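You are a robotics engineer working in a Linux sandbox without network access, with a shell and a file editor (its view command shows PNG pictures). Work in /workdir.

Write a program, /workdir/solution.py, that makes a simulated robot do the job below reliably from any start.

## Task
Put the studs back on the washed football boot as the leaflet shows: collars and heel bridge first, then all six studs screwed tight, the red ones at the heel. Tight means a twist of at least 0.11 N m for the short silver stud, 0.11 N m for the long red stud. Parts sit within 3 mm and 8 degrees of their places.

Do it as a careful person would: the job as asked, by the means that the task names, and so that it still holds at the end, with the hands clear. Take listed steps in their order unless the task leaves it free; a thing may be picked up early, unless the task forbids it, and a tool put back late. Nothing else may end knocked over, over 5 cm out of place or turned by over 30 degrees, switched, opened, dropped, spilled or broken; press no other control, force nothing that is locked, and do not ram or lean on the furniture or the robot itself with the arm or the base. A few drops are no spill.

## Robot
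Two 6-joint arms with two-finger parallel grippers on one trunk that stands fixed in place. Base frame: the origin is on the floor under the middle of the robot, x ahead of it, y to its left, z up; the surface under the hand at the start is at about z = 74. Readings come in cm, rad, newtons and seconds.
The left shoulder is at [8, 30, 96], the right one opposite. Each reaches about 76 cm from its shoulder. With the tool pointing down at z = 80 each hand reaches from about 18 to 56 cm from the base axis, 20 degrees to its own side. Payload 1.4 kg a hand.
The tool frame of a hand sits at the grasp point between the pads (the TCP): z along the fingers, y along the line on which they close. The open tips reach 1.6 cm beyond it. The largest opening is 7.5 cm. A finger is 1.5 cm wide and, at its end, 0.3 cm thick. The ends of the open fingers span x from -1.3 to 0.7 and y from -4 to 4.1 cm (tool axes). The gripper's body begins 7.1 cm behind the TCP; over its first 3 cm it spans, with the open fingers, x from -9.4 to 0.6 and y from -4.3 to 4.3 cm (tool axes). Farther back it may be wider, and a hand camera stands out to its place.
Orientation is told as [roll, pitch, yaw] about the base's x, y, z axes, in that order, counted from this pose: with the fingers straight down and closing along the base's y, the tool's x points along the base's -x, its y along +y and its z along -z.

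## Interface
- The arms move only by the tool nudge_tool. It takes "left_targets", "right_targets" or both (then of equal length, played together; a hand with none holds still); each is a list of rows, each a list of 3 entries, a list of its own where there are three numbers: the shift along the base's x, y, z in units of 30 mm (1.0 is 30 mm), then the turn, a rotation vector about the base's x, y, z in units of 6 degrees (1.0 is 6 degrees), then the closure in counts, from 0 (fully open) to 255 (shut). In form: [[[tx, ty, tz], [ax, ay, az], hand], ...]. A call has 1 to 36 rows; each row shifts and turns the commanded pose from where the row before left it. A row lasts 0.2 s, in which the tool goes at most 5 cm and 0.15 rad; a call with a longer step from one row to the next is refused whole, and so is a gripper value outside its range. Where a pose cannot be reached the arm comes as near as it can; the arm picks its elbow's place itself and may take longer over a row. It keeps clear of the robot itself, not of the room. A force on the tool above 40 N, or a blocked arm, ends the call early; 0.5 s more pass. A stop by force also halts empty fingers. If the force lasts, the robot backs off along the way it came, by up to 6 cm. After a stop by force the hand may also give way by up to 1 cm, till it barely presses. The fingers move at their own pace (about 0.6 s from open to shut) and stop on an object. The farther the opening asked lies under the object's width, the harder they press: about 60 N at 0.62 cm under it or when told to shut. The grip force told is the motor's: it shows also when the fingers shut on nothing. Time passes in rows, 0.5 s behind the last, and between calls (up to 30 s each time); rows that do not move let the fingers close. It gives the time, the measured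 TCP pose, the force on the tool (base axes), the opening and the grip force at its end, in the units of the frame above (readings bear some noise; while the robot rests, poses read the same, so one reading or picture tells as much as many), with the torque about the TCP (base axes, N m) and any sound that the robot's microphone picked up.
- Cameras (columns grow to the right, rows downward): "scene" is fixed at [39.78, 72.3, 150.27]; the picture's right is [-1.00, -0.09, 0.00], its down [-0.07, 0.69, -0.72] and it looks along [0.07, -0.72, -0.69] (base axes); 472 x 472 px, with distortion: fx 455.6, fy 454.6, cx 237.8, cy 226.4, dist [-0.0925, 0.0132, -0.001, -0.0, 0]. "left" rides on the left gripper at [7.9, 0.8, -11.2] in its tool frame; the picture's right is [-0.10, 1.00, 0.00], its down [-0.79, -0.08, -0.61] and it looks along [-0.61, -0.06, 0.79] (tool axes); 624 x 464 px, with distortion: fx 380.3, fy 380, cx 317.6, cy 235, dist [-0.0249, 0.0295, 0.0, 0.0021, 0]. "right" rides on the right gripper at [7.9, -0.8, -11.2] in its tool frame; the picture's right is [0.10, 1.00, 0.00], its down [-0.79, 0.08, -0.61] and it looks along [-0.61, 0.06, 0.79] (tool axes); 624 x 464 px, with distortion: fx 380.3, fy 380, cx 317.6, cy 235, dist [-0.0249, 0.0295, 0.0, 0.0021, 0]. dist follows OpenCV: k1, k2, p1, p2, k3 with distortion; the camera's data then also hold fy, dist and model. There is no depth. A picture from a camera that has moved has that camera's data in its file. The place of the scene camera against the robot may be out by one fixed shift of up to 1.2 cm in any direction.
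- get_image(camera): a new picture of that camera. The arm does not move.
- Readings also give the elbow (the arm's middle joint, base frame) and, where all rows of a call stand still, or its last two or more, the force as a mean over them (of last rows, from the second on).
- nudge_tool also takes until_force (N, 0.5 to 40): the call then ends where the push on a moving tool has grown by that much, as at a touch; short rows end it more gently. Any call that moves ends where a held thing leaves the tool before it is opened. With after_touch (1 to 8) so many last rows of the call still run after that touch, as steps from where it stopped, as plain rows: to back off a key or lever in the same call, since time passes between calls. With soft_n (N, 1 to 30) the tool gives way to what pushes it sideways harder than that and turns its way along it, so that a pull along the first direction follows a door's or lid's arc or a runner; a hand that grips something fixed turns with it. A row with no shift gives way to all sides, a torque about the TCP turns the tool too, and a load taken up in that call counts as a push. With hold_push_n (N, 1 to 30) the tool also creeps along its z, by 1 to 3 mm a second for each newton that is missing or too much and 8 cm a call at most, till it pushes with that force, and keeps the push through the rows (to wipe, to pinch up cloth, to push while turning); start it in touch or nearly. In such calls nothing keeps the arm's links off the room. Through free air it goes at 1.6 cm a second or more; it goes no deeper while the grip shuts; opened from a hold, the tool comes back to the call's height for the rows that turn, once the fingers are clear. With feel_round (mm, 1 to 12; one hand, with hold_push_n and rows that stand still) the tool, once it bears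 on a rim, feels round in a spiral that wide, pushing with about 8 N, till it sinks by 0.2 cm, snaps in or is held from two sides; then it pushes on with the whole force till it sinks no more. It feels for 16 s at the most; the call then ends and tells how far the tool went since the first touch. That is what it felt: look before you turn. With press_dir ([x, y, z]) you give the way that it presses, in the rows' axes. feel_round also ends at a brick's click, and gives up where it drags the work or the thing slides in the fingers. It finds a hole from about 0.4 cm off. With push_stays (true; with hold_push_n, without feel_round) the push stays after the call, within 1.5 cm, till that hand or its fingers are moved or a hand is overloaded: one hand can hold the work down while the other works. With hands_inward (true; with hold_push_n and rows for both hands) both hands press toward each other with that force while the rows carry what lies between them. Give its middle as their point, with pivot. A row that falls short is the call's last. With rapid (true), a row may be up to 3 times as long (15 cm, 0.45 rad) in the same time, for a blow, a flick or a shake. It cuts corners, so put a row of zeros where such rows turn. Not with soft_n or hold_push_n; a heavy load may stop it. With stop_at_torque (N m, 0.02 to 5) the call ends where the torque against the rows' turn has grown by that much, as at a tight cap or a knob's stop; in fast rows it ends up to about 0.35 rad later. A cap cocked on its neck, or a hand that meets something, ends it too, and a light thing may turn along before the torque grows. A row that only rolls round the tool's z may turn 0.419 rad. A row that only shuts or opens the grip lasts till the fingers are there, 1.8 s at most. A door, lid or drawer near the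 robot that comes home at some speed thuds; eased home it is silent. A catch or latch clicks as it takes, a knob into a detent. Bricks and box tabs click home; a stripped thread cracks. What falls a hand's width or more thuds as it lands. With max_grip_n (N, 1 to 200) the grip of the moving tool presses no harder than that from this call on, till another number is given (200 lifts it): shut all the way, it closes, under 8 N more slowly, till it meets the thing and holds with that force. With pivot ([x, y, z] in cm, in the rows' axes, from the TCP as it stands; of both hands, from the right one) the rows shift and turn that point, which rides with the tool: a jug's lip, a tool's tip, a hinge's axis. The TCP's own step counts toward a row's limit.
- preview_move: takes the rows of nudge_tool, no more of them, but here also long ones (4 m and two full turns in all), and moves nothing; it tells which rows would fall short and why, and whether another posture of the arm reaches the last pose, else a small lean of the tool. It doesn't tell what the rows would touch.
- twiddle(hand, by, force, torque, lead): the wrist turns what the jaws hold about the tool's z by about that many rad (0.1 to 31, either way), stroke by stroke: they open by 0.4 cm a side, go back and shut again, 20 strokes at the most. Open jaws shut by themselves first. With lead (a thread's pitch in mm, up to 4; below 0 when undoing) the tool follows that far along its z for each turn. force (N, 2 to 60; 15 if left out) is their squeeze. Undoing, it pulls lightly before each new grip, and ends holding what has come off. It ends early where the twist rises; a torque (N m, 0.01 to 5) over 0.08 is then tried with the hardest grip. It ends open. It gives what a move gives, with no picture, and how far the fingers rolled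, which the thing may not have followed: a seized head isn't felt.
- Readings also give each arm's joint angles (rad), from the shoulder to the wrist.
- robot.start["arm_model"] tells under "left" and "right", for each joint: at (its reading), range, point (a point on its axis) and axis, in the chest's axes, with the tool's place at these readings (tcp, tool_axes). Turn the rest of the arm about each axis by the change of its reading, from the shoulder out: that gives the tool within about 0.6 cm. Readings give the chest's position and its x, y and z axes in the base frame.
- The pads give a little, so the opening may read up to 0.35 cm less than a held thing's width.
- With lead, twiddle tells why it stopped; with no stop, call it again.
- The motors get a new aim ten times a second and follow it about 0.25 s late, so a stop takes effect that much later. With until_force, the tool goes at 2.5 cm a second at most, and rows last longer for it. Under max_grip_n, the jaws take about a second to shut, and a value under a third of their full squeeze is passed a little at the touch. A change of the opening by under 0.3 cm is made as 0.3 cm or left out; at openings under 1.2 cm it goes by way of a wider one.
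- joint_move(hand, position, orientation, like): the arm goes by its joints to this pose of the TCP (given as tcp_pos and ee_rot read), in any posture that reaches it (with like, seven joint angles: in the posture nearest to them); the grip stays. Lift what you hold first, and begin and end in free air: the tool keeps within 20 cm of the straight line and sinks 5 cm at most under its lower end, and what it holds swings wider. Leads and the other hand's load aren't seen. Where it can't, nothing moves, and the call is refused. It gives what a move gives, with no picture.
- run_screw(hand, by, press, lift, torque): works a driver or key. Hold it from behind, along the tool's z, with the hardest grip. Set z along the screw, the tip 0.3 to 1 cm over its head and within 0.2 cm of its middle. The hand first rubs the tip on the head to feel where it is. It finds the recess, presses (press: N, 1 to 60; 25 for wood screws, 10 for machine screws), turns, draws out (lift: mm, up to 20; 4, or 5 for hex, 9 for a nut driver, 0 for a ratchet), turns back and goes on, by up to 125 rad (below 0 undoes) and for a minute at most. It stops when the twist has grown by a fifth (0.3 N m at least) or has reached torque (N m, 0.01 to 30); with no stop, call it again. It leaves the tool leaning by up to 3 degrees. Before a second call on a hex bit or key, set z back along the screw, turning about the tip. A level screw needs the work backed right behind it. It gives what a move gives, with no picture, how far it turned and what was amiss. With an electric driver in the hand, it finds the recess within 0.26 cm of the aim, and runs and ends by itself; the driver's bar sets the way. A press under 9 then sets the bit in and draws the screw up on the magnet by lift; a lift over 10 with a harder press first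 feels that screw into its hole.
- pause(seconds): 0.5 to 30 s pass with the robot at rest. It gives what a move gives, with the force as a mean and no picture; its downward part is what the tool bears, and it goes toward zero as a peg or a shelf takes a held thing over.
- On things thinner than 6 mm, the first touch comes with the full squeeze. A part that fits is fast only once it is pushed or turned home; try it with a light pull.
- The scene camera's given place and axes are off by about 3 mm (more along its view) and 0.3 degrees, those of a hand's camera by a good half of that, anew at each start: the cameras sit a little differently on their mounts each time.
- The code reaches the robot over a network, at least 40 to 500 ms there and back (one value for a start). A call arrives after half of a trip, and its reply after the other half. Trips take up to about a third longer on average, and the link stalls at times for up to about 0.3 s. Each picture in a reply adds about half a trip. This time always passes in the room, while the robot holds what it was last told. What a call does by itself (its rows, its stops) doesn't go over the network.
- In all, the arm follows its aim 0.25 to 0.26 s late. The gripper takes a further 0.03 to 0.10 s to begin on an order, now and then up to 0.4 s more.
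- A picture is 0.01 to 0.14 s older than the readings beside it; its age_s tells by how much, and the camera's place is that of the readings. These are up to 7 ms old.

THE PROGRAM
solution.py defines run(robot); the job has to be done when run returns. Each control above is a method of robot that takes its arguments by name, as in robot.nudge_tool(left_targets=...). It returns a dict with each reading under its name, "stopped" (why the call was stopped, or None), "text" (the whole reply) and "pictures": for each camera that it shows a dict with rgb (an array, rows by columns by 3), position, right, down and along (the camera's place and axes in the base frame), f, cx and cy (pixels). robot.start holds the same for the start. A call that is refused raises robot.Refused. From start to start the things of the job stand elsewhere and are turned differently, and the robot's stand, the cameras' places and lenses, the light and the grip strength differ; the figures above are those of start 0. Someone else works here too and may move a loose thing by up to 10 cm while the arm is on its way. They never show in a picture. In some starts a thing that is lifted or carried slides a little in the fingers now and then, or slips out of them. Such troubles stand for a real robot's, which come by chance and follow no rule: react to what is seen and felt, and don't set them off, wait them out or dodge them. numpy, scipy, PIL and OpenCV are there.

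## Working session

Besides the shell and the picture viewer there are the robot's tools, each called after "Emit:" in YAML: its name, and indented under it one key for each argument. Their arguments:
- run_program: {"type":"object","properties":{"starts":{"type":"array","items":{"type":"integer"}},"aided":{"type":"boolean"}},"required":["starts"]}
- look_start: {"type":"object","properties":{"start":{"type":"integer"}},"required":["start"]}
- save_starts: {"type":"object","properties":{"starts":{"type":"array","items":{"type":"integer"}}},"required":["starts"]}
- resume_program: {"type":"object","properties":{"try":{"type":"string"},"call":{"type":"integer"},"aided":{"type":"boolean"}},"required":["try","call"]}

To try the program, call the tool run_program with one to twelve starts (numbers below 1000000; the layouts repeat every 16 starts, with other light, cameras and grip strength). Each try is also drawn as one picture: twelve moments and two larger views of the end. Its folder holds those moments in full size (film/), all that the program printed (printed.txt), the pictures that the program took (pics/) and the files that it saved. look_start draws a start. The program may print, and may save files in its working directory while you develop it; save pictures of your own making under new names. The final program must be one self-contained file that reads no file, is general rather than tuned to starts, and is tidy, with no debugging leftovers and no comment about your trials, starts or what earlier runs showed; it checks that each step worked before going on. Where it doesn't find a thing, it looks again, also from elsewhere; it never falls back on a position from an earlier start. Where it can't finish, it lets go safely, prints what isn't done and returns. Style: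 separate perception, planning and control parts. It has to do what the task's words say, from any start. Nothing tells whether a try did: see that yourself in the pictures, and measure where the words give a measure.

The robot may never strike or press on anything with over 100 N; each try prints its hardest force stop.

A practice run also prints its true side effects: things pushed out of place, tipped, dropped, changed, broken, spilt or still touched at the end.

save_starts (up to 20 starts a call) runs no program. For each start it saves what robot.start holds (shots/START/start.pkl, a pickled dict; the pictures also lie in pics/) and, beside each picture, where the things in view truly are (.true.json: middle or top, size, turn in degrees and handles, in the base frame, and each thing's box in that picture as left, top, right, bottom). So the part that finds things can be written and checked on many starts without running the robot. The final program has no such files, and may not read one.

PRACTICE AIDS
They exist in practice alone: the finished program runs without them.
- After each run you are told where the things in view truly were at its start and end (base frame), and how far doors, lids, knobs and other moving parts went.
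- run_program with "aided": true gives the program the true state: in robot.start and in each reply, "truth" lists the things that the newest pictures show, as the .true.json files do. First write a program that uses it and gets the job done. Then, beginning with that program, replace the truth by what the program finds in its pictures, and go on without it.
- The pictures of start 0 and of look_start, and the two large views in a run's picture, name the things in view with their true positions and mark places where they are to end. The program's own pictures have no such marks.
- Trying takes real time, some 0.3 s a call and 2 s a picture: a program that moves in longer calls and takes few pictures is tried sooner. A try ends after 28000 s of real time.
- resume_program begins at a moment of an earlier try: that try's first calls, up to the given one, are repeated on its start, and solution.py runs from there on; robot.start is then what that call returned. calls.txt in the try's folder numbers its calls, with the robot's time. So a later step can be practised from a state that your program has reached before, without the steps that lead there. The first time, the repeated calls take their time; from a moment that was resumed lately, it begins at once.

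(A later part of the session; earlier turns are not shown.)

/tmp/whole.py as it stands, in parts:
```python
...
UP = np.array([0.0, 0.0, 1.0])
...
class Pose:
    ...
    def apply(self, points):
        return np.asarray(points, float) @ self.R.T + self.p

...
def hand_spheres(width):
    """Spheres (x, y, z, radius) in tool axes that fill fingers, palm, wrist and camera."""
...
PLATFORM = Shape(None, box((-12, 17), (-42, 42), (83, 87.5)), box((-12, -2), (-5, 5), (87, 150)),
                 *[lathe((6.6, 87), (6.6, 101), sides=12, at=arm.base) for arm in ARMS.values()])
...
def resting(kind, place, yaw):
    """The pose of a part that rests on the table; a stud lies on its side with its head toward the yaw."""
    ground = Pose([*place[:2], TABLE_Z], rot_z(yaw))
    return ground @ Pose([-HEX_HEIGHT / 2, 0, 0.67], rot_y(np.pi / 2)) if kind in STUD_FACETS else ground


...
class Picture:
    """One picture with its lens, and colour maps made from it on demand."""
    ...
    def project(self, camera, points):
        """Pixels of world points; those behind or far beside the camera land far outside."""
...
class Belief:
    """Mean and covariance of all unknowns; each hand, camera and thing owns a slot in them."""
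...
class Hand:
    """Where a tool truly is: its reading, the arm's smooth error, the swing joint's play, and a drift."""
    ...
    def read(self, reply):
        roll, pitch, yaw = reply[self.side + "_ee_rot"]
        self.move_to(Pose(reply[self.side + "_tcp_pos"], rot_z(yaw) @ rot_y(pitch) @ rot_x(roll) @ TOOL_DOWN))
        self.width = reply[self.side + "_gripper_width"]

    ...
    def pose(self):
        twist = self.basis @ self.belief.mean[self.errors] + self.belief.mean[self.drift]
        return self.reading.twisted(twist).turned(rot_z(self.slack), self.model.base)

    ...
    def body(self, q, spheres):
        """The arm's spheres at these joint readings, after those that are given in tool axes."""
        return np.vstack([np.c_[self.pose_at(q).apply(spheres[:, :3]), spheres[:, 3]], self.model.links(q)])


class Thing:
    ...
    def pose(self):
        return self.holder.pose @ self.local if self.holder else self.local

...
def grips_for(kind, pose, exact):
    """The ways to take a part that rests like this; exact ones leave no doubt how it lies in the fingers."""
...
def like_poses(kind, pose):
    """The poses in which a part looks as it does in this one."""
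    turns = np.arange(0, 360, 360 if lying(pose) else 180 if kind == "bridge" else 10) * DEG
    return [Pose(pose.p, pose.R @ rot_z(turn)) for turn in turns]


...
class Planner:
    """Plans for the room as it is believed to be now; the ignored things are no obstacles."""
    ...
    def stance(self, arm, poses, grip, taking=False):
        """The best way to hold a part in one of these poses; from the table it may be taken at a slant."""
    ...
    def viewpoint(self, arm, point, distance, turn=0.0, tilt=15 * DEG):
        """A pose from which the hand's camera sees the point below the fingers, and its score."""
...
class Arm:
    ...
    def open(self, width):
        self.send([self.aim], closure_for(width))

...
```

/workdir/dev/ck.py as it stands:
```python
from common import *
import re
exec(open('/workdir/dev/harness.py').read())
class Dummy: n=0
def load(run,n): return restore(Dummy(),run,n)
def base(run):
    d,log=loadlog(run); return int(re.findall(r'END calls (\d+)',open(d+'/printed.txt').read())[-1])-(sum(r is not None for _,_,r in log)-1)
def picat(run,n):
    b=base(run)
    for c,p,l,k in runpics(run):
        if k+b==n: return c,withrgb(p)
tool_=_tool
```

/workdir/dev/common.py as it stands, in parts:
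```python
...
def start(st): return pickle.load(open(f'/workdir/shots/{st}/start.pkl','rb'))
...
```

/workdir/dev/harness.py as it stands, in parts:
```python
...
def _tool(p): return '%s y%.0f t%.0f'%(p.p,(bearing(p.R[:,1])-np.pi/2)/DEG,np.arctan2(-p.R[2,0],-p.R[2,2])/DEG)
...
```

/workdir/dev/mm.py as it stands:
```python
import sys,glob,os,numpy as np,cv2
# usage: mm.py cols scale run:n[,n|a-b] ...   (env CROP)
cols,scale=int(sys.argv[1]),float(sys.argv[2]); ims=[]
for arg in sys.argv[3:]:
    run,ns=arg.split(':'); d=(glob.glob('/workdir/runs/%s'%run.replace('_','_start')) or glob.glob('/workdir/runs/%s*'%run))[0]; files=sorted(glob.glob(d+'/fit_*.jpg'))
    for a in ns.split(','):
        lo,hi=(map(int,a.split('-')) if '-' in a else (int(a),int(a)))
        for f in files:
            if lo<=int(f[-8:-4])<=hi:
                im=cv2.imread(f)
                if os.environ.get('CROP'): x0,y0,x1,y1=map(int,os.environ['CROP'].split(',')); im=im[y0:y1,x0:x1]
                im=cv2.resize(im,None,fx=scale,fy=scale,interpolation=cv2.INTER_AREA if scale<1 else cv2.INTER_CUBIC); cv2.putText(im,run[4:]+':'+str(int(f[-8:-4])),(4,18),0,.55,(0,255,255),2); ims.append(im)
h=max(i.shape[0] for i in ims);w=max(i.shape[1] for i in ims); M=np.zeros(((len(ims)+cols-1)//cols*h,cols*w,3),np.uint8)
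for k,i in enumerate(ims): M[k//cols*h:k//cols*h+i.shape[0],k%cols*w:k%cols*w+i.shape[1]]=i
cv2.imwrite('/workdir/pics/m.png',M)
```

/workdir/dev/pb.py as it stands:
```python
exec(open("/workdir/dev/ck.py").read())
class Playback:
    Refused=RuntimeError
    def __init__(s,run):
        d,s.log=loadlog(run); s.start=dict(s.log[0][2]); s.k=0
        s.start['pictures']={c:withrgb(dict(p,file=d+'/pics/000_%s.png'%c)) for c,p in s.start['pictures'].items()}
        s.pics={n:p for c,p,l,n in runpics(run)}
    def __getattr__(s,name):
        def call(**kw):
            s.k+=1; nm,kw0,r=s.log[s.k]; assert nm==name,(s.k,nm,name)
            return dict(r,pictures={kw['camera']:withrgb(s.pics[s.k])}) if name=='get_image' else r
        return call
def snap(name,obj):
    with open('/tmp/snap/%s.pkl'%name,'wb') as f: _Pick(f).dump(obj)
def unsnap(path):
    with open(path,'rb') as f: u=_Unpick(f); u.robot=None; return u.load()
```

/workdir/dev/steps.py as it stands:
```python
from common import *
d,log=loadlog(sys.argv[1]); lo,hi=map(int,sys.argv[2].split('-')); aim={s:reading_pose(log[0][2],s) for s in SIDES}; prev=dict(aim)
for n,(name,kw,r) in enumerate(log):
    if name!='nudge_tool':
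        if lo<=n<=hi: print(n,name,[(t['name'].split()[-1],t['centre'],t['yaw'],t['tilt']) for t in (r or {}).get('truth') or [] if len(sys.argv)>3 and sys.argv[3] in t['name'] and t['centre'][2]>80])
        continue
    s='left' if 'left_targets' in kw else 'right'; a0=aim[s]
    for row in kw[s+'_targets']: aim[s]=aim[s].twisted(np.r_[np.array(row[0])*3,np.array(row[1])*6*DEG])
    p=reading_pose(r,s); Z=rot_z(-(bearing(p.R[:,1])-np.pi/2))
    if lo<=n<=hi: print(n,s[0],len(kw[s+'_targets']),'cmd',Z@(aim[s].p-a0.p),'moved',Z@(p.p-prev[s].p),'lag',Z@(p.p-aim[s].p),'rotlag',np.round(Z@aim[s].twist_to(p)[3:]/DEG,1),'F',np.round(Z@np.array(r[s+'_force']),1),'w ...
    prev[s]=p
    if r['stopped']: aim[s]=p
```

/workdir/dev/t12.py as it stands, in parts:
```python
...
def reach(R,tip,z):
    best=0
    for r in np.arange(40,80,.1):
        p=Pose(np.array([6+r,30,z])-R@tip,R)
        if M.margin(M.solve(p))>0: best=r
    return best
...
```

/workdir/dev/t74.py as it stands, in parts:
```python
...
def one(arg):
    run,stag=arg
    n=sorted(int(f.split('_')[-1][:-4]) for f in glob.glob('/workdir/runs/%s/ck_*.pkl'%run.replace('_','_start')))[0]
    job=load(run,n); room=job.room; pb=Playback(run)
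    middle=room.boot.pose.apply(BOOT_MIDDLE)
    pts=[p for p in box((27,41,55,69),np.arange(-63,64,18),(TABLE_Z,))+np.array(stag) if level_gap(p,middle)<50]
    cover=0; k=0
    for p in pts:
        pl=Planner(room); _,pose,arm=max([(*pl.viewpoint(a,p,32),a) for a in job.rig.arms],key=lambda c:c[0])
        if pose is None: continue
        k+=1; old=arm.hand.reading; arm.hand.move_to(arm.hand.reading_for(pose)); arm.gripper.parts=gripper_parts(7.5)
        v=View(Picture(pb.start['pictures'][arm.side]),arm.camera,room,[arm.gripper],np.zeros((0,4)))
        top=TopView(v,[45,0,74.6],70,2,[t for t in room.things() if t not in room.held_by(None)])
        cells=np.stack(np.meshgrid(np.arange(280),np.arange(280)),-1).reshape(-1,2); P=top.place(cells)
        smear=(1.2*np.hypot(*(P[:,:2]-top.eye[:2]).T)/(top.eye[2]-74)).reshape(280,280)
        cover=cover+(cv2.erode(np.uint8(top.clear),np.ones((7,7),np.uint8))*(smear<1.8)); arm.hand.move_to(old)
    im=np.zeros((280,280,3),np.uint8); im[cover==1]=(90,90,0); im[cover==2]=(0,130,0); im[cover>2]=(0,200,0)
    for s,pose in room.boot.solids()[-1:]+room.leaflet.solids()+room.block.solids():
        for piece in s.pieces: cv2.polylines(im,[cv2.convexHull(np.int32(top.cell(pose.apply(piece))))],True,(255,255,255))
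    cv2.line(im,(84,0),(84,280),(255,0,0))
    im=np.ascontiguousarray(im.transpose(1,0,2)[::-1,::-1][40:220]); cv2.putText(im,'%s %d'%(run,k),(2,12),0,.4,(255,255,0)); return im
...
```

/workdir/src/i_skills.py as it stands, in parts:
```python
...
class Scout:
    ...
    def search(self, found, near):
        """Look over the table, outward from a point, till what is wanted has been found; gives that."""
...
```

Emit:
run_program:
  starts: [321,325,328,329,330,331,332,333,334,335,336,337]
  aided: true

```text
start 321: the program ran to its end; ended at 2041 s after 1119 calls; force stops 0; side effects: none; picture: runs/052_start321/film.png
truly, at the start (base frame, cm): yellow stud collar middle [34.6, 35.1, 74.5], turned 16.0 degrees; yellow stud collar middle [38.7, 49.1, 74.5], turned -49.0 degrees; yellow stud collar middle [53.6, 34.7, 74.5], turned -128.0 degrees; yellow stud collar middle [54.5, 27.7, 74.5], turned -51.0 degrees; white heel bridge middle [77.0, 37.6, 74.5], turned -70.0 degrees; short silver stud middle [50.0, -5.5, 74.7], turned 152.0 degrees; short silver stud middle [40.9, -18.1, 76.0], turned -62.0 degrees; short silver stud middle [44.4, -12.7, 76.0], turned -45.0 degrees; short silver stud middle [45.3, -17.2, 76.0], turned -28.0 degrees; long red stud middle [48.8, -11.9, 76.3], turned -11.0 degrees; long red stud middle [49.7, -16.4, 76.3], turned 6.0 degrees; stud block middle [44.8, -15.0, 75.0], turned -79.0 degrees
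truly, at the end (base frame, cm): yellow stud collar middle [52.4, 3.0, 89.8], turned -60.0 degrees; yellow stud collar middle [48.1, 3.0, 89.8], turned -123.0 degrees; yellow stud collar middle [52.8, 9.0, 89.8], turned 169.0 degrees; yellow stud collar middle [46.6, 9.0, 89.8], turned 0.0 degrees; white heel bridge middle [50.0, 21.8, 89.8], turned -90.0 degrees; short silver stud middle [46.7, 9.0, 90.3], turned 35.0 degrees; short silver stud middle [52.9, 9.0, 90.3], turned -45.0 degrees; short silver stud middle [52.4, 3.0, 90.3], turned -69.0 degrees; short silver stud middle [48.0, 3.0, 90.3], turned -46.0 degrees; long red stud middle [52.0, 21.8, 90.6], turned -39.0 degrees; long red stud middle [48.0, 21.8, 90.6], turned 21.0 degrees; black drip cup middle [-6.7, -68.3, 75.0], turned 175.0 degrees
END calls 1119 time 2041.2 cpu 63

start 325: the program ran to its end; ended at 2114 s after 1125 calls; force stops 0; side effects: none; picture: runs/052_start325/film.png
truly, at the start (base frame, cm): yellow stud collar middle [28.2, 4.3, 74.5], turned 68.0 degrees; yellow stud collar middle [33.8, 23.0, 74.5], turned -116.0 degrees; yellow stud collar middle [61.6, 7.5, 74.5], turned 49.0 degrees; yellow stud collar middle [44.3, 23.0, 74.5], turned -73.0 degrees; white heel bridge middle [61.6, 15.1, 74.5], turned 30.0 degrees; short silver stud middle [38.9, -21.3, 76.0], turned -92.0 degrees; short silver stud middle [51.6, -31.6, 74.7], turned 78.0 degrees; short silver stud middle [43.4, -21.5, 76.0], turned -58.0 degrees; short silver stud middle [43.2, -26.1, 76.0], turned -41.0 degrees; long red stud middle [47.9, -21.7, 76.3], turned -24.0 degrees; long red stud middle [47.7, -26.3, 76.3], turned -7.0 degrees; stud block middle [43.3, -23.8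, 75.0], turned -92.0 degrees
truly, at the end (base frame, cm): yellow stud collar middle [52.8, -6.0, 89.8], turned 13.0 degrees; yellow stud collar middle [52.4, -12.0, 89.8], turned -162.0 degrees; yellow stud collar middle [46.6, -6.0, 89.8], turned 52.0 degrees; yellow stud collar middle [48.0, -12.0, 89.8], turned -120.0 degrees; white heel bridge middle [50.0, 6.7, 89.8], turned 90.0 degrees; short silver stud middle [52.8, -6.0, 90.3], turned -147.0 degrees; short silver stud middle [46.7, -6.0, 90.3], turned 69.0 degrees; short silver stud middle [48.0, -12.0, 90.3], turned -69.0 degrees; short silver stud middle [52.4, -12.0, 90.3], turned -68.0 degrees; long red stud middle [48.0, 6.8, 90.6], turned -52.0 degrees; long red stud middle [52.0, 6.8, 90.6], turned 10.0 degrees; stud block middle [43.0, -24.0, 75.0], turned -92.0 degrees
END calls 1125 time 2113.5 cpu 51

start 328: the program ran to its end; ended at 2294 s after 1110 calls; force stops 0; side effects: none; picture: runs/052_start328/film.png
truly, at the start (base frame, cm): yellow stud collar middle [59.0, 24.9, 74.5], turned -152.0 degrees; yellow stud collar middle [46.2, 43.6, 74.5], turned -119.0 degrees; yellow stud collar middle [42.0, 13.8, 74.5], turned -110.0 degrees; yellow stud collar middle [50.2, 27.0, 74.5], turned 44.0 degrees; white heel bridge middle [73.9, 21.4, 74.5], turned -144.0 degrees; short silver stud middle [45.2, -27.4, 76.0], turned -76.0 degrees; short silver stud middle [46.3, -31.9, 76.0], turned -59.0 degrees; short silver stud middle [49.5, -26.3, 76.0], turned -42.0 degrees; short silver stud middle [50.7, -30.8, 76.0], turned -25.0 degrees; long red stud middle [53.9, -25.2, 76.3], turned -8.0 degrees; long red stud middle [55.0, -29.7, 76.3], turned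 9.0 degrees; stud block middle [50.1, -28.5, 75.0], turned -76.0 degrees; leaflet middle [78.1, -9.7, 87.3], turned -95.0 degrees
truly, at the end (base frame, cm): yellow stud collar middle [52.9, -1.0, 89.8], turned 179.0 degrees; yellow stud collar middle [48.0, -7.0, 89.8], turned -179.0 degrees; yellow stud collar middle [52.4, -7.0, 89.8], turned -138.0 degrees; yellow stud collar middle [46.7, -1.0, 89.8], turned 3.0 degrees; white heel bridge middle [50.0, 11.8, 89.8], turned -90.0 degrees; short silver stud middle [52.4, -7.0, 90.3], turned -55.0 degrees; short silver stud middle [48.0, -7.0, 90.3], turned -54.0 degrees; short silver stud middle [52.8, -1.0, 90.3], turned -115.0 degrees; short silver stud middle [46.6, -1.0, 90.3], turned 12.0 degrees; long red stud middle [52.0, 11.8, 90.6], turned 13.0 degrees; long red stud middle [48.0, 11.8, 90.6], turned 26.0 degrees; stud block middle [49.5, -28.5, 75.0], turned -77.0 degrees
END calls 1110 time 2293.8 cpu 53

start 329: the program ran to its end; ended at 2101 s after 1130 calls; force stops 0; side effects: none; picture: runs/052_start329/film.png
truly, at the start (base frame, cm): yellow stud collar middle [55.9, 29.4, 74.5], turned 89.0 degrees; yellow stud collar middle [50.0, 43.9, 74.5], turned 97.0 degrees; yellow stud collar middle [62.4, 25.1, 74.5], turned 43.0 degrees; yellow stud collar middle [52.0, 31.0, 74.5], turned -163.0 degrees; white heel bridge middle [67.0, 39.3, 74.5], turned 174.0 degrees; short silver stud middle [40.2, -14.7, 76.0], turned -79.0 degrees; short silver stud middle [41.1, -19.2, 76.0], turned -62.0 degrees; short silver stud middle [44.6, -13.8, 76.0], turned -45.0 degrees; short silver stud middle [45.5, -18.4, 76.0], turned -28.0 degrees; long red stud middle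 [49.0, -13.0, 76.3], turned -11.0 degrees; long red stud middle [49.9, -17.5, 76.3], turned 6.0 degrees; stud block middle [45.0, -16.1, 75.0], turned -79.0 degrees
truly, at the end (base frame, cm): yellow stud collar middle [57.4, -2.0, 89.8], turned 36.0 degrees; yellow stud collar middle [53.0, -2.0, 89.8], turned -1.0 degrees; yellow stud collar middle [51.7, 4.0, 89.8], turned 13.0 degrees; yellow stud collar middle [57.8, 4.0, 89.8], turned 151.0 degrees; white heel bridge middle [54.9, 16.8, 89.8], turned 89.0 degrees; short silver stud middle [51.6, 4.0, 90.3], turned -60.0 degrees; short silver stud middle [53.0, -2.0, 90.3], turned -62.0 degrees; short silver stud middle [57.9, 4.0, 90.3], turned -57.0 degrees; short silver stud middle [57.4, -2.0, 90.3], turned 3.0 degrees; long red stud middle [57.0, 16.8, 90.6], turned -70.0 degrees; long red stud middle [53.0, 16.8, 90.6], turned 7.0 degrees; black drip cup middle [-1.7, -73.3, 75.0], turned 175.0 degrees
END calls 1130 time 2100.6 cpu 55

start 330: the program ran to its end; ended at 2355 s after 1206 calls; force stops 0; side effects: none; picture: runs/052_start330/film.png
truly, at the start (base frame, cm): yellow stud collar middle [44.3, 9.0, 74.5], turned 70.0 degrees; yellow stud collar middle [54.3, 18.0, 74.5], turned 164.0 degrees; yellow stud collar middle [62.2, 15.8, 74.5], turned -111.0 degrees; yellow stud collar middle [57.8, 25.8, 74.5], turned -54.0 degrees; white heel bridge middle [64.9, 26.1, 74.5], turned 172.0 degrees; short silver stud middle [48.2, -18.5, 76.0], turned -113.0 degrees; short silver stud middle [46.4, -22.7, 76.0], turned -96.0 degrees; short silver stud middle [52.3, -20.3, 76.0], turned -79.0 degrees; short silver stud middle [50.5, -24.5, 76.0], turned -62.0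 degrees; long red stud middle [56.4, -22.0, 76.3], turned -45.0 degrees; long red stud middle [54.6, -26.2, 76.3], turned -28.0 degrees; stud block middle [51.4, -22.4, 75.0], turned -113.0 degrees
truly, at the end (base frame, cm): yellow stud collar middle [57.5, -12.0, 89.8], turned 42.0 degrees; yellow stud collar middle [51.6, -6.0, 89.8], turned 118.0 degrees; yellow stud collar middle [57.8, -6.0, 89.8], turned -133.0 degrees; yellow stud collar middle [53.0, -12.0, 89.8], turned -97.0 degrees; white heel bridge middle [55.0, 6.9, 89.8], turned 90.0 degrees; short silver stud middle [53.0, -12.0, 90.3], turned 175.0 degrees; short silver stud middle [57.9, -6.0, 90.3], turned -125.0 degrees; short silver stud middle [51.6, -6.0, 90.3], turned -117.0 degrees; short silver stud middle [57.4, -12.0, 90.3], turned -64.0 degrees; long red stud middle [53.0, 6.8, 90.6], turned -49.0 degrees; long red stud middle [57.0, 6.8, 90.6], turned 5.0 degrees
END calls 1206 time 2354.6 cpu 62

start 331: the program ran to its end; ended at 2033 s after 1058 calls; force stops 0; side effects: none; picture: runs/052_start331/film.png
truly, at the start (base frame, cm): yellow stud collar middle [34.4, 21.8, 74.5], turned -31.0 degrees; yellow stud collar middle [53.1, 35.2, 74.5], turned -27.0 degrees; yellow stud collar middle [42.1, 18.1, 74.5], turned -71.0 degrees; yellow stud collar middle [56.0, 14.2, 74.5], turned -29.0 degrees; white heel bridge middle [68.3, 28.4, 74.5], turned -101.0 degrees; short silver stud middle [43.7, -22.5, 76.0], turned -89.0 degrees; short silver stud middle [43.8, -27.1, 76.0], turned -72.0 degrees; short silver stud middle [48.2, -22.4, 76.0], turned -55.0 degrees; short silver stud middle [48.3, -27.0, 76.0], turned -38.0 degrees; long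 red stud middle [52.7, -22.3, 76.3], turned -21.0 degrees; long red stud middle [52.8, -26.9, 76.3], turned -4.0 degrees; stud block middle [48.3, -24.7, 75.0], turned -89.0 degrees; leaflet middle [75.0, -5.9, 87.3], turned -96.0 degrees
truly, at the end (base frame, cm): yellow stud collar middle [52.4, -12.0, 89.8], turned -86.0 degrees; yellow stud collar middle [48.0, -12.0, 89.8], turned -86.0 degrees; yellow stud collar middle [52.9, -6.0, 89.8], turned -159.0 degrees; yellow stud collar middle [46.7, -6.0, 89.8], turned -8.0 degrees; white heel bridge middle [50.0, 6.8, 89.8], turned -91.0 degrees; short silver stud middle [52.4, -12.0, 90.3], turned -66.0 degrees; short silver stud middle [48.0, -12.0, 90.3], turned -67.0 degrees; short silver stud middle [46.6, -6.0, 90.3], turned -55.0 degrees; short silver stud middle [52.8, -6.0, 90.3], turned -107.0 degrees; long red stud middle [48.0, 6.8, 90.6], turned -48.0 degrees; long red stud middle [52.0, 6.8, 90.6], turned 11.0 degrees; stud block middle [47.8, -24.6, 75.0], turned -89.0 degrees
END calls 1058 time 2033.2 cpu 47

start 332: the program ran to its end; ended at 1870 s after 1079 calls; force stops 0; side effects: none; picture: runs/052_start332/film.png
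truly, at the start (base frame, cm): yellow stud collar middle [36.8, 15.6, 74.5], turned -67.0 degrees; yellow stud collar middle [53.1, 26.3, 74.5], turned 59.0 degrees; yellow stud collar middle [39.7, 5.4, 74.5], turned 8.0 degrees; yellow stud collar middle [57.5, 24.2, 74.5], turned -6.0 degrees; white heel bridge middle [56.0, 16.7, 74.5], turned -1.0 degrees; short silver stud middle [43.2, -34.8, 76.0], turned -69.0 degrees; short silver stud middle [44.8, -39.1, 76.0], turned -52.0 degrees; short silver stud middle [47.4, -33.2, 76.0], turned -35.0 degrees; short silver stud middle [49.0, -37.4, 76.0], turned -18.0 degrees; long red stud middle [51.6, -31.5, 76.3], turned -1.0 degrees; long red stud middle [53.2, -35.8, 76.3], turned 16.0 degrees; stud block middle [48.2, -35.3, 75.0], turned -69.0 degrees
truly, at the end (base frame, cm): yellow stud collar middle [52.4, -17.0, 89.8], turned -136.0 degrees; yellow stud collar middle [48.0, -17.0, 89.8], turned -23.0 degrees; yellow stud collar middle [52.9, -11.0, 89.8], turned -51.0 degrees; yellow stud collar middle [46.6, -11.0, 89.8], turned -84.0 degrees; white heel bridge middle [49.9, 1.8, 89.8], turned 90.0 degrees; short silver stud middle [52.4, -17.0, 90.3], turned -67.0 degrees; short silver stud middle [48.0, -17.0, 90.3], turned -63.0 degrees; short silver stud middle [46.7, -11.0, 90.3], turned 3.0 degrees; short silver stud middle [52.8, -11.0, 90.3], turned -7.0 degrees; long red stud middle [52.0, 1.8, 90.6], turned -6.0 degrees; long red stud middle [48.0, 1.8, 90.6], turned -5.0 degrees; stud block middle [47.6, -35.3, 75.0], turned -69.0 degrees
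END calls 1079 time 1869.5 cpu 43

start 333: the program ran to its end; ended at 2004 s after 1119 calls; force stops 0; side effects: none; picture: runs/052_start333/film.png
truly, at the start (base frame, cm): yellow stud collar middle [45.4, 22.4, 74.5], turned -78.0 degrees; yellow stud collar middle [51.4, 23.0, 74.5], turned -81.0 degrees; yellow stud collar middle [59.1, 17.1, 74.5], turned 92.0 degrees; yellow stud collar middle [43.6, 28.3, 74.5], turned -114.0 degrees; white heel bridge middle [59.0, 33.9, 74.5], turned 153.0 degrees; short silver stud middle [41.2, -24.9, 76.0], turned -66.0 degrees; short silver stud middle [43.1, -29.1, 76.0], turned -49.0 degrees; short silver stud middle [45.3, -23.1, 76.0], turned -32.0 degrees; short silver stud middle [47.2, -27.3, 76.0], turned -15.0 degrees; long red stud middle [49.4, -21.2, 76.3], turned 2.0 degrees; long red stud middle [51.3, -25.4, 76.3], turned 19.0 degrees; stud block middle [46.2, -25.2, 75.0], turned -66.0 degrees; leaflet middle [79.8, -12.8, 87.3], turned -107.0 degrees
truly, at the end (base frame, cm): yellow stud collar middle [57.4, -12.0, 89.8], turned -126.0 degrees; yellow stud collar middle [51.6, -6.0, 89.8], turned -133.0 degrees; yellow stud collar middle [53.0, -12.0, 89.8], turned 41.0 degrees; yellow stud collar middle [57.9, -6.0, 89.8], turned -151.0 degrees; white heel bridge middle [55.0, 6.7, 89.8], turned 90.0 degrees; short silver stud middle [57.8, -6.0, 90.3], turned -69.0 degrees; short silver stud middle [53.0, -12.0, 90.3], turned -69.0 degrees; short silver stud middle [51.6, -6.0, 90.3], turned -53.0 degrees; short silver stud middle [57.4, -12.0, 90.3], turned -12.0 degrees; long red stud middle [57.0, 6.8, 90.6], turned 13.0 degrees; long red stud middle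 [53.0, 6.8, 90.6], turned 9.0 degrees; stud block middle [45.4, -25.3, 75.0], turned -67.0 degrees
END calls 1119 time 2004.3 cpu 45

start 334: the program ran to its end; ended at 1228 s after 666 calls; force stops 0; side effects: none; picture: runs/052_start334/film.png
truly, at the start (base frame, cm): yellow stud collar middle [41.6, 39.6, 74.5], turned 118.0 degrees; yellow stud collar middle [57.2, 41.9, 74.5], turned -98.0 degrees; yellow stud collar middle [61.6, 27.4, 74.5], turned -64.0 degrees; yellow stud collar middle [43.0, 49.6, 74.5], turned -170.0 degrees; white heel bridge middle [67.7, 37.2, 74.5], turned -142.0 degrees; short silver stud middle [48.3, -20.0, 74.7], turned -84.0 degrees; short silver stud middle [46.3, -5.4, 76.0], turned -94.0 degrees; short silver stud middle [43.5, -9.1, 76.0], turned -77.0 degrees; long red stud middle [49.8, -8.2, 76.3], turned -60.0 degrees; long red stud middle [47.0, -11.8, 76.3], turned -43.0 degrees; stud block middle [44.9, -7.2, 75.0], turned -128.0 degrees; leaflet middle [80.5, 10.3, 87.3], turned -93.0 degrees
truly, at the end (base frame, cm): yellow stud collar middle [52.8, 9.0, 89.8], turned 51.0 degrees; yellow stud collar middle [52.5, 3.0, 89.8], turned -167.0 degrees; yellow stud collar middle [46.6, 9.0, 89.8], turned -72.0 degrees; yellow stud collar middle [48.0, 3.0, 89.8], turned 121.0 degrees; white heel bridge middle [50.0, 21.8, 89.8], turned -90.0 degrees; short silver stud middle [48.0, 3.0, 90.3], turned 171.0 degrees; short silver stud middle [48.3, -20.0, 74.7], turned -84.0 degrees; short silver stud middle [52.9, 9.0, 90.3], turned -143.0 degrees; short silver stud middle [52.4, 3.0, 90.3], turned -118.0 degrees; long red stud middle [46.7, -11.8, 76.3], turned -43.0 degrees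; black drip cup middle [-6.7, -68.3, 75.0], turned 175.0 degrees
Trouble: the left arm stopped: out of reach.
Trouble: the left arm stopped: out of reach.
Trouble: the left arm stopped: out of reach.
Trouble: the left arm stopped: out of reach.
Trouble: the left arm stopped: out of reach.
Trouble: the left arm stopped: out of reach.
Trouble: the left arm stopped: out of reach.
Trouble: the left arm stopped: out of reach.
Trouble: the left arm stopped: out of reach.
Trouble: the left arm stopped: out of reach.
Trouble: the left arm stopped: out of reach.
Trouble: the left arm stopped: out of reach.
Not done: 1 x silver stud, 2 x red stud
END calls 666 time 1228.1 cpu 42

start 335: the program ran to its end; ended at 1976 s after 1176 calls; force stops 0; side effects: none; picture: runs/052_start335/film.png
truly, at the start (base frame, cm): yellow stud collar middle [33.5, 26.0, 74.5], turned 90.0 degrees; yellow stud collar middle [42.1, 32.7, 74.5], turned -157.0 degrees; yellow stud collar middle [54.2, 26.4, 74.5], turned 79.0 degrees; yellow stud collar middle [48.2, 29.9, 74.5], turned -100.0 degrees; white heel bridge middle [57.3, 38.0, 74.5], turned 168.0 degrees; short silver stud middle [49.4, -20.0, 76.0], turned -85.0 degrees; short silver stud middle [49.8, -24.6, 76.0], turned -68.0 degrees; short silver stud middle [53.9, -19.6, 76.0], turned -51.0 degrees; short silver stud middle [54.3, -24.2, 76.0], turned -34.0 degrees; long red stud middle [58.4, -19.2, 76.3], turned -17.0 degrees; long red stud middle [58.8, -23.8, 76.3], turned 0.0 degrees; stud block middle [54.1, -21.9, 75.0], turned -85.0 degrees; leaflet middle [71.6, 11.6, 87.3], turned -91.0 degrees
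truly, at the end (base frame, cm): yellow stud collar middle [52.4, -2.0, 89.8], turned 64.0 degrees; yellow stud collar middle [48.0, -1.9, 89.8], turned 120.0 degrees; yellow stud collar middle [46.7, 4.0, 89.8], turned 5.0 degrees; yellow stud collar middle [52.9, 4.0, 89.8], turned -144.0 degrees; white heel bridge middle [50.0, 16.7, 89.8], turned 90.0 degrees; short silver stud middle [48.0, -2.0, 90.3], turned -55.0 degrees; short silver stud middle [46.6, 4.0, 90.3], turned -101.0 degrees; short silver stud middle [52.8, 4.0, 90.3], turned -45.0 degrees; short silver stud middle [52.4, -2.0, 90.3], turned -52.0 degrees; long red stud middle [48.0, 16.8, 90.6], turned 25.0 degrees; long red stud middle [52.0, 16.8, 90.6], turned 24.0 degrees; black drip cup middle [-6.7, -73.3, 75.0], turned 175.0 degrees
END calls 1176 time 1975.8 cpu 44

start 336: the program ran to its end; ended at 2378 s after 1199 calls; force stops 0; side effects: none; picture: runs/052_start336/film.png
truly, at the start (base frame, cm): yellow stud collar middle [52.4, 26.4, 74.5], turned 75.0 degrees; yellow stud collar middle [57.7, 38.1, 74.5], turned 165.0 degrees; yellow stud collar middle [44.5, 16.1, 74.5], turned 145.0 degrees; yellow stud collar middle [62.6, 16.6, 74.5], turned -84.0 degrees; white heel bridge middle [73.0, 19.2, 74.5], turned 116.0 degrees; short silver stud middle [42.3, -24.1, 76.0], turned -95.0 degrees; short silver stud middle [41.8, -28.7, 76.0], turned -78.0 degrees; short silver stud middle [46.7, -24.5, 76.0], turned -61.0 degrees; short silver stud middle [46.3, -29.1, 76.0], turned -44.0 degrees; long red stud middle [51.2, -25.0, 76.3], turned -27.0 degrees; long red stud middle [50.8, -29.5, 76.3], turned -10.0 degrees; stud block middle [46.5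, -26.8, 75.0], turned -95.0 degrees
truly, at the end (base frame, cm): yellow stud collar middle [53.0, -11.9, 89.8], turned 38.0 degrees; yellow stud collar middle [51.6, -6.0, 89.8], turned 108.0 degrees; yellow stud collar middle [57.4, -12.0, 89.8], turned 117.0 degrees; yellow stud collar middle [57.9, -6.0, 89.8], turned -97.0 degrees; white heel bridge middle [55.0, 6.7, 89.8], turned 90.0 degrees; short silver stud middle [51.7, -6.0, 90.3], turned -117.0 degrees; short silver stud middle [57.4, -12.0, 90.3], turned -65.0 degrees; short silver stud middle [53.0, -12.0, 90.3], turned -63.0 degrees; short silver stud middle [57.8, -6.0, 90.3], turned -62.0 degrees; long red stud middle [53.0, 6.8, 90.6], turned -48.0 degrees; long red stud middle [57.0, 6.8, 90.6], turned 12.0 degrees; stud block middle [46.2, -26.8, 75.0], turned -95.0 degrees
END calls 1199 time 2378.2 cpu 59

start 337: the program ran to its end; ended at 2471 s after 1153 calls; force stops 0; side effects: none; picture: runs/052_start337/film.png
truly, at the start (base frame, cm): yellow stud collar middle [34.6, 35.1, 74.5], turned 16.0 degrees; yellow stud collar middle [38.7, 49.1, 74.5], turned -49.0 degrees; yellow stud collar middle [53.6, 34.7, 74.5], turned -128.0 degrees; yellow stud collar middle [54.5, 27.7, 74.5], turned -51.0 degrees; white heel bridge middle [77.0, 37.6, 74.5], turned -70.0 degrees; short silver stud middle [50.0, -5.5, 74.7], turned 152.0 degrees; short silver stud middle [40.9, -18.1, 76.0], turned -62.0 degrees; short silver stud middle [44.4, -12.7, 76.0], turned -45.0 degrees; short silver stud middle [45.3, -17.2, 76.0], turned -28.0 degrees; long red stud middle [48.8, -11.9, 76.3], turned -11.0 degrees; stud block middle [44.8, -15.0, 75.0], turned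 -79.0 degrees
truly, at the end (base frame, cm): yellow stud collar middle [48.1, 3.0, 89.8], turned -54.0 degrees; yellow stud collar middle [52.4, 3.0, 89.8], turned -142.0 degrees; yellow stud collar middle [52.8, 9.0, 89.8], turned 172.0 degrees; yellow stud collar middle [46.6, 9.0, 89.8], turned -6.0 degrees; white heel bridge middle [50.0, 21.7, 89.8], turned -90.0 degrees; short silver stud middle [46.6, 9.0, 90.3], turned 37.0 degrees; short silver stud middle [52.9, 9.0, 90.3], turned -93.0 degrees; short silver stud middle [52.4, 3.0, 90.3], turned -56.0 degrees; short silver stud middle [48.0, 3.0, 90.3], turned -95.0 degrees; long red stud middle [52.0, 21.8, 90.6], turned -41.0 degrees; long red stud middle [48.0, 21.8, 90.6], turned 17.0 degrees
END calls 1153 time 2471.1 cpu 70
```

```bash
cd /workdir/dev; grep -n -m1 MISHAP ../runs/052_start334/trace.txt; awk '$1>=630' ../runs/052_start334/trace.txt | cut -c1-170 | head -32; python steps.py 052_334 650-657 | cut -c1-200
```

```text
302:655 MISHAP the left arm stopped: out of reach  
641  fit co1.00 | co0.79 | co0.96 | co0.90 | br0.88
650 tight ([48.0, 3.0, 90.3], 171.0, 0) strokes 19 +0.0 -0.1 +0.1 -0.1 -0.1 -0.1 +0.1 -0.0 -0.1 +0.1 -0.1 -0.1 -0.1 -0.0 -0.0 -0.0 -0.0 -0.1 +0.1 :: 1.28 |623 z-0.0 1.28 
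650 CHECKPOINT Step(kind='silver stud', socket=array([ -3.3, -12.8,   0. ])) t=1192
650  route r 2 [ 17.47 -46.38 100.  ] y-55 t4
653  fit co1.00 | co1.00 | co1.00 | co1.00 | br0.82 br0.74
653  fit wo0.92
653 study [49.44 21.97 89.31] leaf 0.98 [44.06 -7.21 74.  ] [('red', 46, -12), ('red', 49, -8), ('sil', 13, 41)]
653 choose 0.28 left silver stud [13.04 40.54 74.67] grip [12.89 41.71 75.81] y-262 t-26 to [46.17  9.16 90.81]
653 choose 0.28 left silver stud [13.04 40.54 74.67] grip [12.89 41.71 75.81] y-262 t-26 to [46.17  9.16 90.81]
653  route l 2 [12.89 41.71 79.31] y-262 t-26
655  STOP out of reach l p [12.97 44.01 80.78] lag [0. 0. 0.] F [ 0.9 -3.7  0.4] w 3.17
655 MISHAP the left arm stopped: out of reach  
656  STOP out of reach l p [12.98 44.01 80.78] lag [0. 0. 0.] F [0.4 0.9 1.9] w 3.17
656 MISHAP the left arm stopped: out of reach  
657  STOP out of reach l p [12.98 44.01 80.78] lag [0. 0. 0.] F [0.  1.1 1.1] w 3.17
657 MISHAP the left arm stopped: out of reach  
658  STOP out of reach l p [12.98 44.   80.78] lag [0. 0. 0.] F [1.  1.  1.6] w 3.17
658 MISHAP the left arm stopped: out of reach  
659  STOP out of reach l p [12.98 44.   80.77] lag [0. 0. 0.] F [0.2 0.9 1.2] w 3.17
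659 MISHAP the left arm stopped: out of reach  
660  STOP out of reach l p [12.98 44.   80.77] lag [0. 0. 0.] F [0.4 1.7 1. ] w 3.17
660 MISHAP the left arm stopped: out of reach  
661  STOP out of reach l p [12.98 44.   80.77] lag [0. 0. 0.] F [-0.6  1.5  1.7] w 3.17
661 MISHAP the left arm stopped: out of reach  
662  STOP out of reach l p [12.98 44.   80.77] lag [0. 0. 0.] F [-0.1  0.9  0.7] w 3.17
662 MISHAP the left arm stopped: out of reach  
663  STOP out of reach l p [12.98 44.   80.77] lag [0. 0. 0.] F [-0.2  0.6  1.7] w 3.17
663 MISHAP the left arm stopped: out of reach  
664  STOP out of reach l p [12.98 44.   80.77] lag [0. 0. 0.] F [1.5 1.2 1.3] w 3.17
664 MISHAP the left arm stopped: out of reach  
665  STOP out of reach l p [12.96 44.01 80.77] lag [0. 0. 0.] F [0.1 0.7 0.9] w 3.17
665 MISHAP the left arm stopped: out of reach  
650 r 6 cmd [-0.  0.  3.] moved [0.02 0.01 3.03] lag [-0.21 -0.11  0.07] rotlag [0.2 0.5 0.1] F [-1.4 -7.6 -1.8] w 2.88 
651 r 15 cmd [ 2.17 -7.54  8.07] moved [ 2.35 -7.28  7.87] lag [-0.04  0.15 -0.13] rotlag [ 0.  -0.1 -0.1] F [1.2 3.9 0.3] w 2.88 
652 r 30 cmd [ 16.19 -48.99  -3.63] moved [ 16.38 -49.08  -3.3 ] lag [0.07 0.02 0.2 ] rotlag [ 0.1 -0.3 -0.1] F [2.5 0.6 1. ] w 2.88 
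653 get_image []
654 l 2 cmd [-0.42  5.08  2.13] moved [-0.58  5.09  1.93] lag [-0.19  0.07 -0.05] rotlag [ 0.2 -0.1 -0.4] F [-2.  -1.4 -1.9] w 2.88 
655 l 8 cmd [ -7.18   1.04 -23.2 ] moved [ -4.76   0.69 -21.62] lag [ 2.31 -0.17  1.53] rotlag [-1.2 -4.4 -4.2] F [-3.7 -0.7  0.4] w 3.17 
656 l 1 cmd [-0.  0.  3.] moved [-0.   -0.02  0.  ] lag [ 2.31 -0.19 -1.47] rotlag [-1.2 -4.4 -4.2] F [ 0.9 -0.4  1.9] w 3.17 
657 l 1 cmd [-0. -0.  3.] moved [0. 0. 0.] lag [ 2.31 -0.19 -4.47] rotlag [-1.2 -4.4 -4.2] F [ 1.1 -0.1  1.1] w 3.17 
```

```bash
cd /workdir/runs; for t in 0[345]*/trace.txt; do awk -v f=${t%/*} '/ choose /{ if ($1==n && $0==l) print f, substr($0,1,90); n=$1; l=$0; next} {n=-1}' $t; done | head; cd ../dev; python - <<'EOF'
import pickle
L=pickle.load(open('/workdir/runs/052_start334/log.pkl','rb'))
for i in (655,656): print(L[i][2]['text'][:600].replace('\n',' | '),'\n', L[i][2]['left_joint angles'] if 'left_joint angles' in L[i][2] else '')
EOF
CROP=250,150,472,400 python mm.py 1 2.5 052_334:653
```

```text
052_start334 653 choose 0.28 left silver stud [13.04 40.54 74.67] grip [12.89 41.71 75.81] y-262 t-26 t
time_s: 1217.6 | left_tcp_pos: [13.02, 45.18, 80.31] | left_ee_rot: [-0.079, 0.316, 1.595] | left_force: [0.9, -3.7, 0.4] | left_torque: [-0.04, 0.1, 0.02] | left_gripper_width: 3.17 | left_grip_force: 0.0 | left_joint angles: [-1.351, 0.339, 0.0, 2.334, 0.759, 1.419, 0.234] | left_elbow: [8.4, 40.51, 120.9] | left hand out of reach, approached as far as the arm can: row 8 (row 8: the arm would meet the robot's body; short by 2.1 cm and 0.087 rad) | right_tcp_pos: [17.4, -46.67, 100.22] | right_ee_rot: [-0.058, -0.056, -0.927] | right_force: [0.4, -0.6, 0.9] | right_torque: [-0.04, -0.02, 0.02] | right_gripper_width: 2.8 
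 [-1.351, 0.339, 0.0, 2.334, 0.759, 1.419, 0.234]
time_s: 1218.6 | left_tcp_pos: [13.04, 45.18, 80.31] | left_ee_rot: [-0.079, 0.316, 1.595] | left_force: [0.4, 0.9, 1.9] | left_torque: [-0.02, 0.05, -0.02] | left_gripper_width: 3.17 | left_grip_force: 0.1 | left_joint angles: [-1.349, 0.339, 0.0, 2.334, 0.759, 1.419, 0.236] | left_elbow: [8.4, 40.51, 120.9] | left hand out of reach, approached as far as the arm can: row 1 (row 1: the arm would meet the robot's body; short by 3.0 cm and 0.0 rad) | right_tcp_pos: [17.39, -46.67, 100.22] | right_ee_rot: [-0.058, -0.056, -0.927] | right_force: [0.2, 0.0, 0.4] | right_torque: [-0.01, -0.01, -0.06] | right_gripper_width: 2.8 
 [-1.349, 0.339, 0.0, 2.334, 0.759, 1.419, 0.236]
```

View /workdir/pics/m.png

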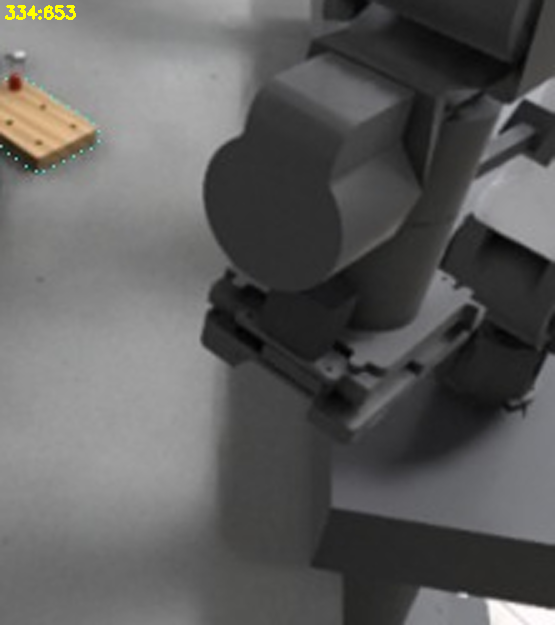

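```bash
cd /workdir/dev; cat > t75.py <<'EOF'
exec(open("/workdir/dev/pb.py").read())
job=load('052_334',666); arm=job.rig.arms[0]; room=job.room
h=arm.hand; print(h.reading.p,h.q)
S=hand_spheres(3.2); B=np.c_[h.reading.apply(S[:,:3]),S[:,3]]
for k,f in enumerate(PLATFORM.faces):
    d=(B[:,:3]@f[:,:3].T+f[:,3]).max(axis=1)-B[:,3]; print(k,d.min(),B[d.argmin()],S[d.argmin()])
pic=Picture(Playback('052_334').start['pictures']['scene']); print(pic.project(job.rig.scene.pose,[13.04,40.54,74.6]),job.rig.scene.pose.p)
EOF
python t75.py
```

```text
[13.03 45.17 80.3 ] [ 1.35  0.34  2.33  0.76 -0.15 -0.24]
0 2.850598583801495 [11.1  45.55 80.32  0.7 ] [-0.4  1.9 -0.3  0.7]
1 34.348714327008956 [11.4  40.75 94.25  1.4 ] [  8.5   0.8 -12.    1.4]
2 4.004713992920072 [11.4  40.75 94.25  1.4 ] [  8.5   0.8 -12.    1.4]
3 61.96031399292007 [11.4  40.75 94.25  1.4 ] [  8.5   0.8 -12.    1.4]
[[383.62 381.62]] [ 27.32  87.04 141.37]
```

```bash
cd /workdir/dev; cat > t76.py <<'EOF'
import pickle,glob,re,collections
for f in sorted(glob.glob('/workdir/runs/0[2345]*/log.pkl')):
    L=pickle.load(open(f,'rb')); c=collections.Counter(); first={}
    for i,(n,kw,r) in enumerate(L):
        if r and 'out of reach' in r.get('text',''):
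            m=re.search(r'(\w+) hand out of reach.*?\((.*?)\)',r['text']); why=re.sub(r'row \d+: |;.*','',m[2]) if m else '?'
            c[why]+=1; first.setdefault(why,(i,r[m[1]+'_tcp_pos'] if m else 0))
    c={k:(v,first[k]) for k,v in c.items() if 'body' in k or 'other' in k or 'itself' in k}
    if c: print(f.split('/')[3],c)
EOF
python t76.py | cut -c1-200 | tail
```

```text
027_start110 {"the arm would meet the robot's body": (1, (860, [25.95, 27.42, 91.28]))}
029_start103 {"the arm would meet the robot's body": (1, (174, [25.6, -23.91, 90.6]))}
029_start99 {"the arm would meet the robot's body": (1, (323, [19.3, -47.17, 91.43]))}
038_start104 {"the arm would meet the robot's body": (54, (203, [22.37, 27.72, 89.42]))}
045_start262 {"the arm would meet the robot's body": (1, (25, [20.62, 41.76, 79.58]))}
050_start326 {"the arm would meet the robot's body": (1, (141, [20.81, 41.6, 80.06]))}
052_start334 {"the arm would meet the robot's body": (12, (655, [13.02, 45.18, 80.31]))}
```

```bash
cd /workdir/dev; cat > t77.py <<'EOF'
exec(open("/workdir/dev/pb.py").read())
import glob,pickle
for run in ('027_start110','029_start103','029_start99','038_start104','045_start262','050_start326','052_start334'):
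    L=pickle.load(open('/workdir/runs/%s/log.pkl'%run,'rb')); seen=[]
    for i,(n,kw,r) in enumerate(L):
        if r and "robot's body" in r.get('text',''):
            side=re.search(r'(\w+) hand out of reach',r['text'])[1]; h=Hand(Belief(),side); h.read(r)
            if any(np.linalg.norm(h.reading.p-p)<1 for p in seen): continue
            seen.append(h.reading.p)
            S=hand_spheres(h.width); B=h.body(h.q,S); out=[]
            for k,f in enumerate(PLATFORM.faces):
                d=(B[:,:3]@f[:,:3].T+f[:,3]).max(axis=1)-B[:,3]
                if d.min()<8: out.append('%d:%.1f s%d%s'%(k,d.min(),d.argmin(),B[d.argmin(),:3].round(0)))
            print(run,i,_tool(h.reading),*out,re.search(r'\(row.*?\)',r['text'])[0].replace("the arm would meet the robot's body",'')[:60])
print(len(hand_spheres(3)))
EOF
python t77.py; grep -n -m6 'MISHAP' ../runs/038_start104/trace.txt | cut -c1-100;  python steps.py 045_262 24-27 | cut -c1-150
```

```text
027_start110 860 [25.95 27.42 91.28] y-6 t23 0:7.0 s11[25. 23. 94.] 2:-0.3 s31[14. 30. 99.] (row 9: ; short by 1.2 cm and 0.052 rad)
029_start103 174 [ 25.6  -23.91  90.6 ] y15 t23 0:5.9 s2[ 24. -20.  93.] 3:0.2 s31[ 13. -27.  98.] (row 11: ; short by 1.9 cm and 0.087 rad)
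029_start99 323 [ 19.3  -47.17  91.43] y-53 t29 0:5.0 s1[ 23. -45.  92.] 3:0.5 s32[ 11. -37.  98.] (row 23: ; short by 0.4 cm and 0.017 rad)
038_start104 203 [22.37 27.72 89.42] y-5 t4 0:4.3 s11[22. 23. 92.] 2:-0.6 s31[ 13.  29. 101.] (row 1: ; short by 0.4 cm and 0.017 rad)
045_start262 25 [20.62 41.76 79.58] y66 t-31 0:1.4 s2[19. 44. 81.] 2:3.7 s33[ 13.  39. 109.] (row 10: ; short by 0.6 cm and 0.017 rad)
050_start326 141 [20.81 41.6  80.06] y73 t-30 0:1.0 s2[19. 44. 82.] 2:4.1 s33[ 13.  39. 109.] (row 10: ; short by 0.3 cm and 0.017 rad)
052_start334 655 [13.02 45.18 80.31] y-267 t-18 0:2.9 s1[11. 46. 80.] 2:4.0 s31[11. 41. 94.] (row 8: ; short by 2.1 cm and 0.087 rad)
33
142:173 MISHAP the left hand is empty  
218:224 MISHAP the fingers missed the bridge  
294:275 MISHAP the fingers missed the bridge  
370:326 MISHAP the fingers missed the bridge  
24 l 9 cmd [21.55  8.04  8.  ] moved [21.37  7.92  7.81] lag [ 0.02 -0.17 -0.2 ] rotlag [-0.1  0.2 -0.1] F [-1.1 -0.7 -1.6] w 7.5 
25 l 10 cmd [-18.6    1.72 -21.67] moved [-17.81   1.88 -21.22] lag [ 0.77 -0.01  0.25] rotlag [-0.4 -1.3 -0.5] F [-3.8  0.4  1.8] w 3.81 
26 get_image []
27 l 4 cmd [-0.44 -0.09 -1.42] moved [-0.51 -0.14 -1.33] lag [ 0.7  -0.06  0.34] rotlag [-0.5 -1.5 -0.7] F [-0.8 -0.   2.7] w 3.81 
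```

```bash
cd /workdir/dev; cat > t78.py <<'EOF'
exec(open("/workdir/dev/pb.py").read())
import glob
from multiprocessing import Pool
run='050_326'; n=sorted(int(f.split('_')[-1][:-4]) for f in glob.glob('/workdir/runs/%s/ck_*.pkl'%run.replace('_','_start')))[0]
job=load(run,n); room=job.room; room.parts=[]; arm=job.rig.arms[0]
def one(p):
    pl=Planner(room); pose=resting('collar',p,0)
    s=max(pl.stance(arm,like_poses('collar',pose),g,True).score for g in grips_for('collar',pose,False))
    v=pl.viewpoint(arm,pose.p+0.5*UP,27)[1] is not None
    return ('#' if v else 'X') if s>0.05 else ('.' if v else ' ')
ys=np.arange(66,5,-3)
for x in np.arange(28,-1,-3): print('%3d'%x,''.join(Pool(2).map(one,[(x,y) for y in ys])))
print('   ',ys)
EOF
time python t78.py
```

```text
 28 #####################
 25 #####################
 22 #####################
 19 ##########XXXXXX#####
 16 #########XXXXXXXX####
 13 ########X         ...
 10 ########X            
  7 ########X            
  4 ########X            
  1 ########X            
    [66 63 60 57 54 51 48 45 42 39 36 33 30 27 24 21 18 15 12  9  6]
real	0m28.402s
user	0m47.900s
sys	0m0.395s
```

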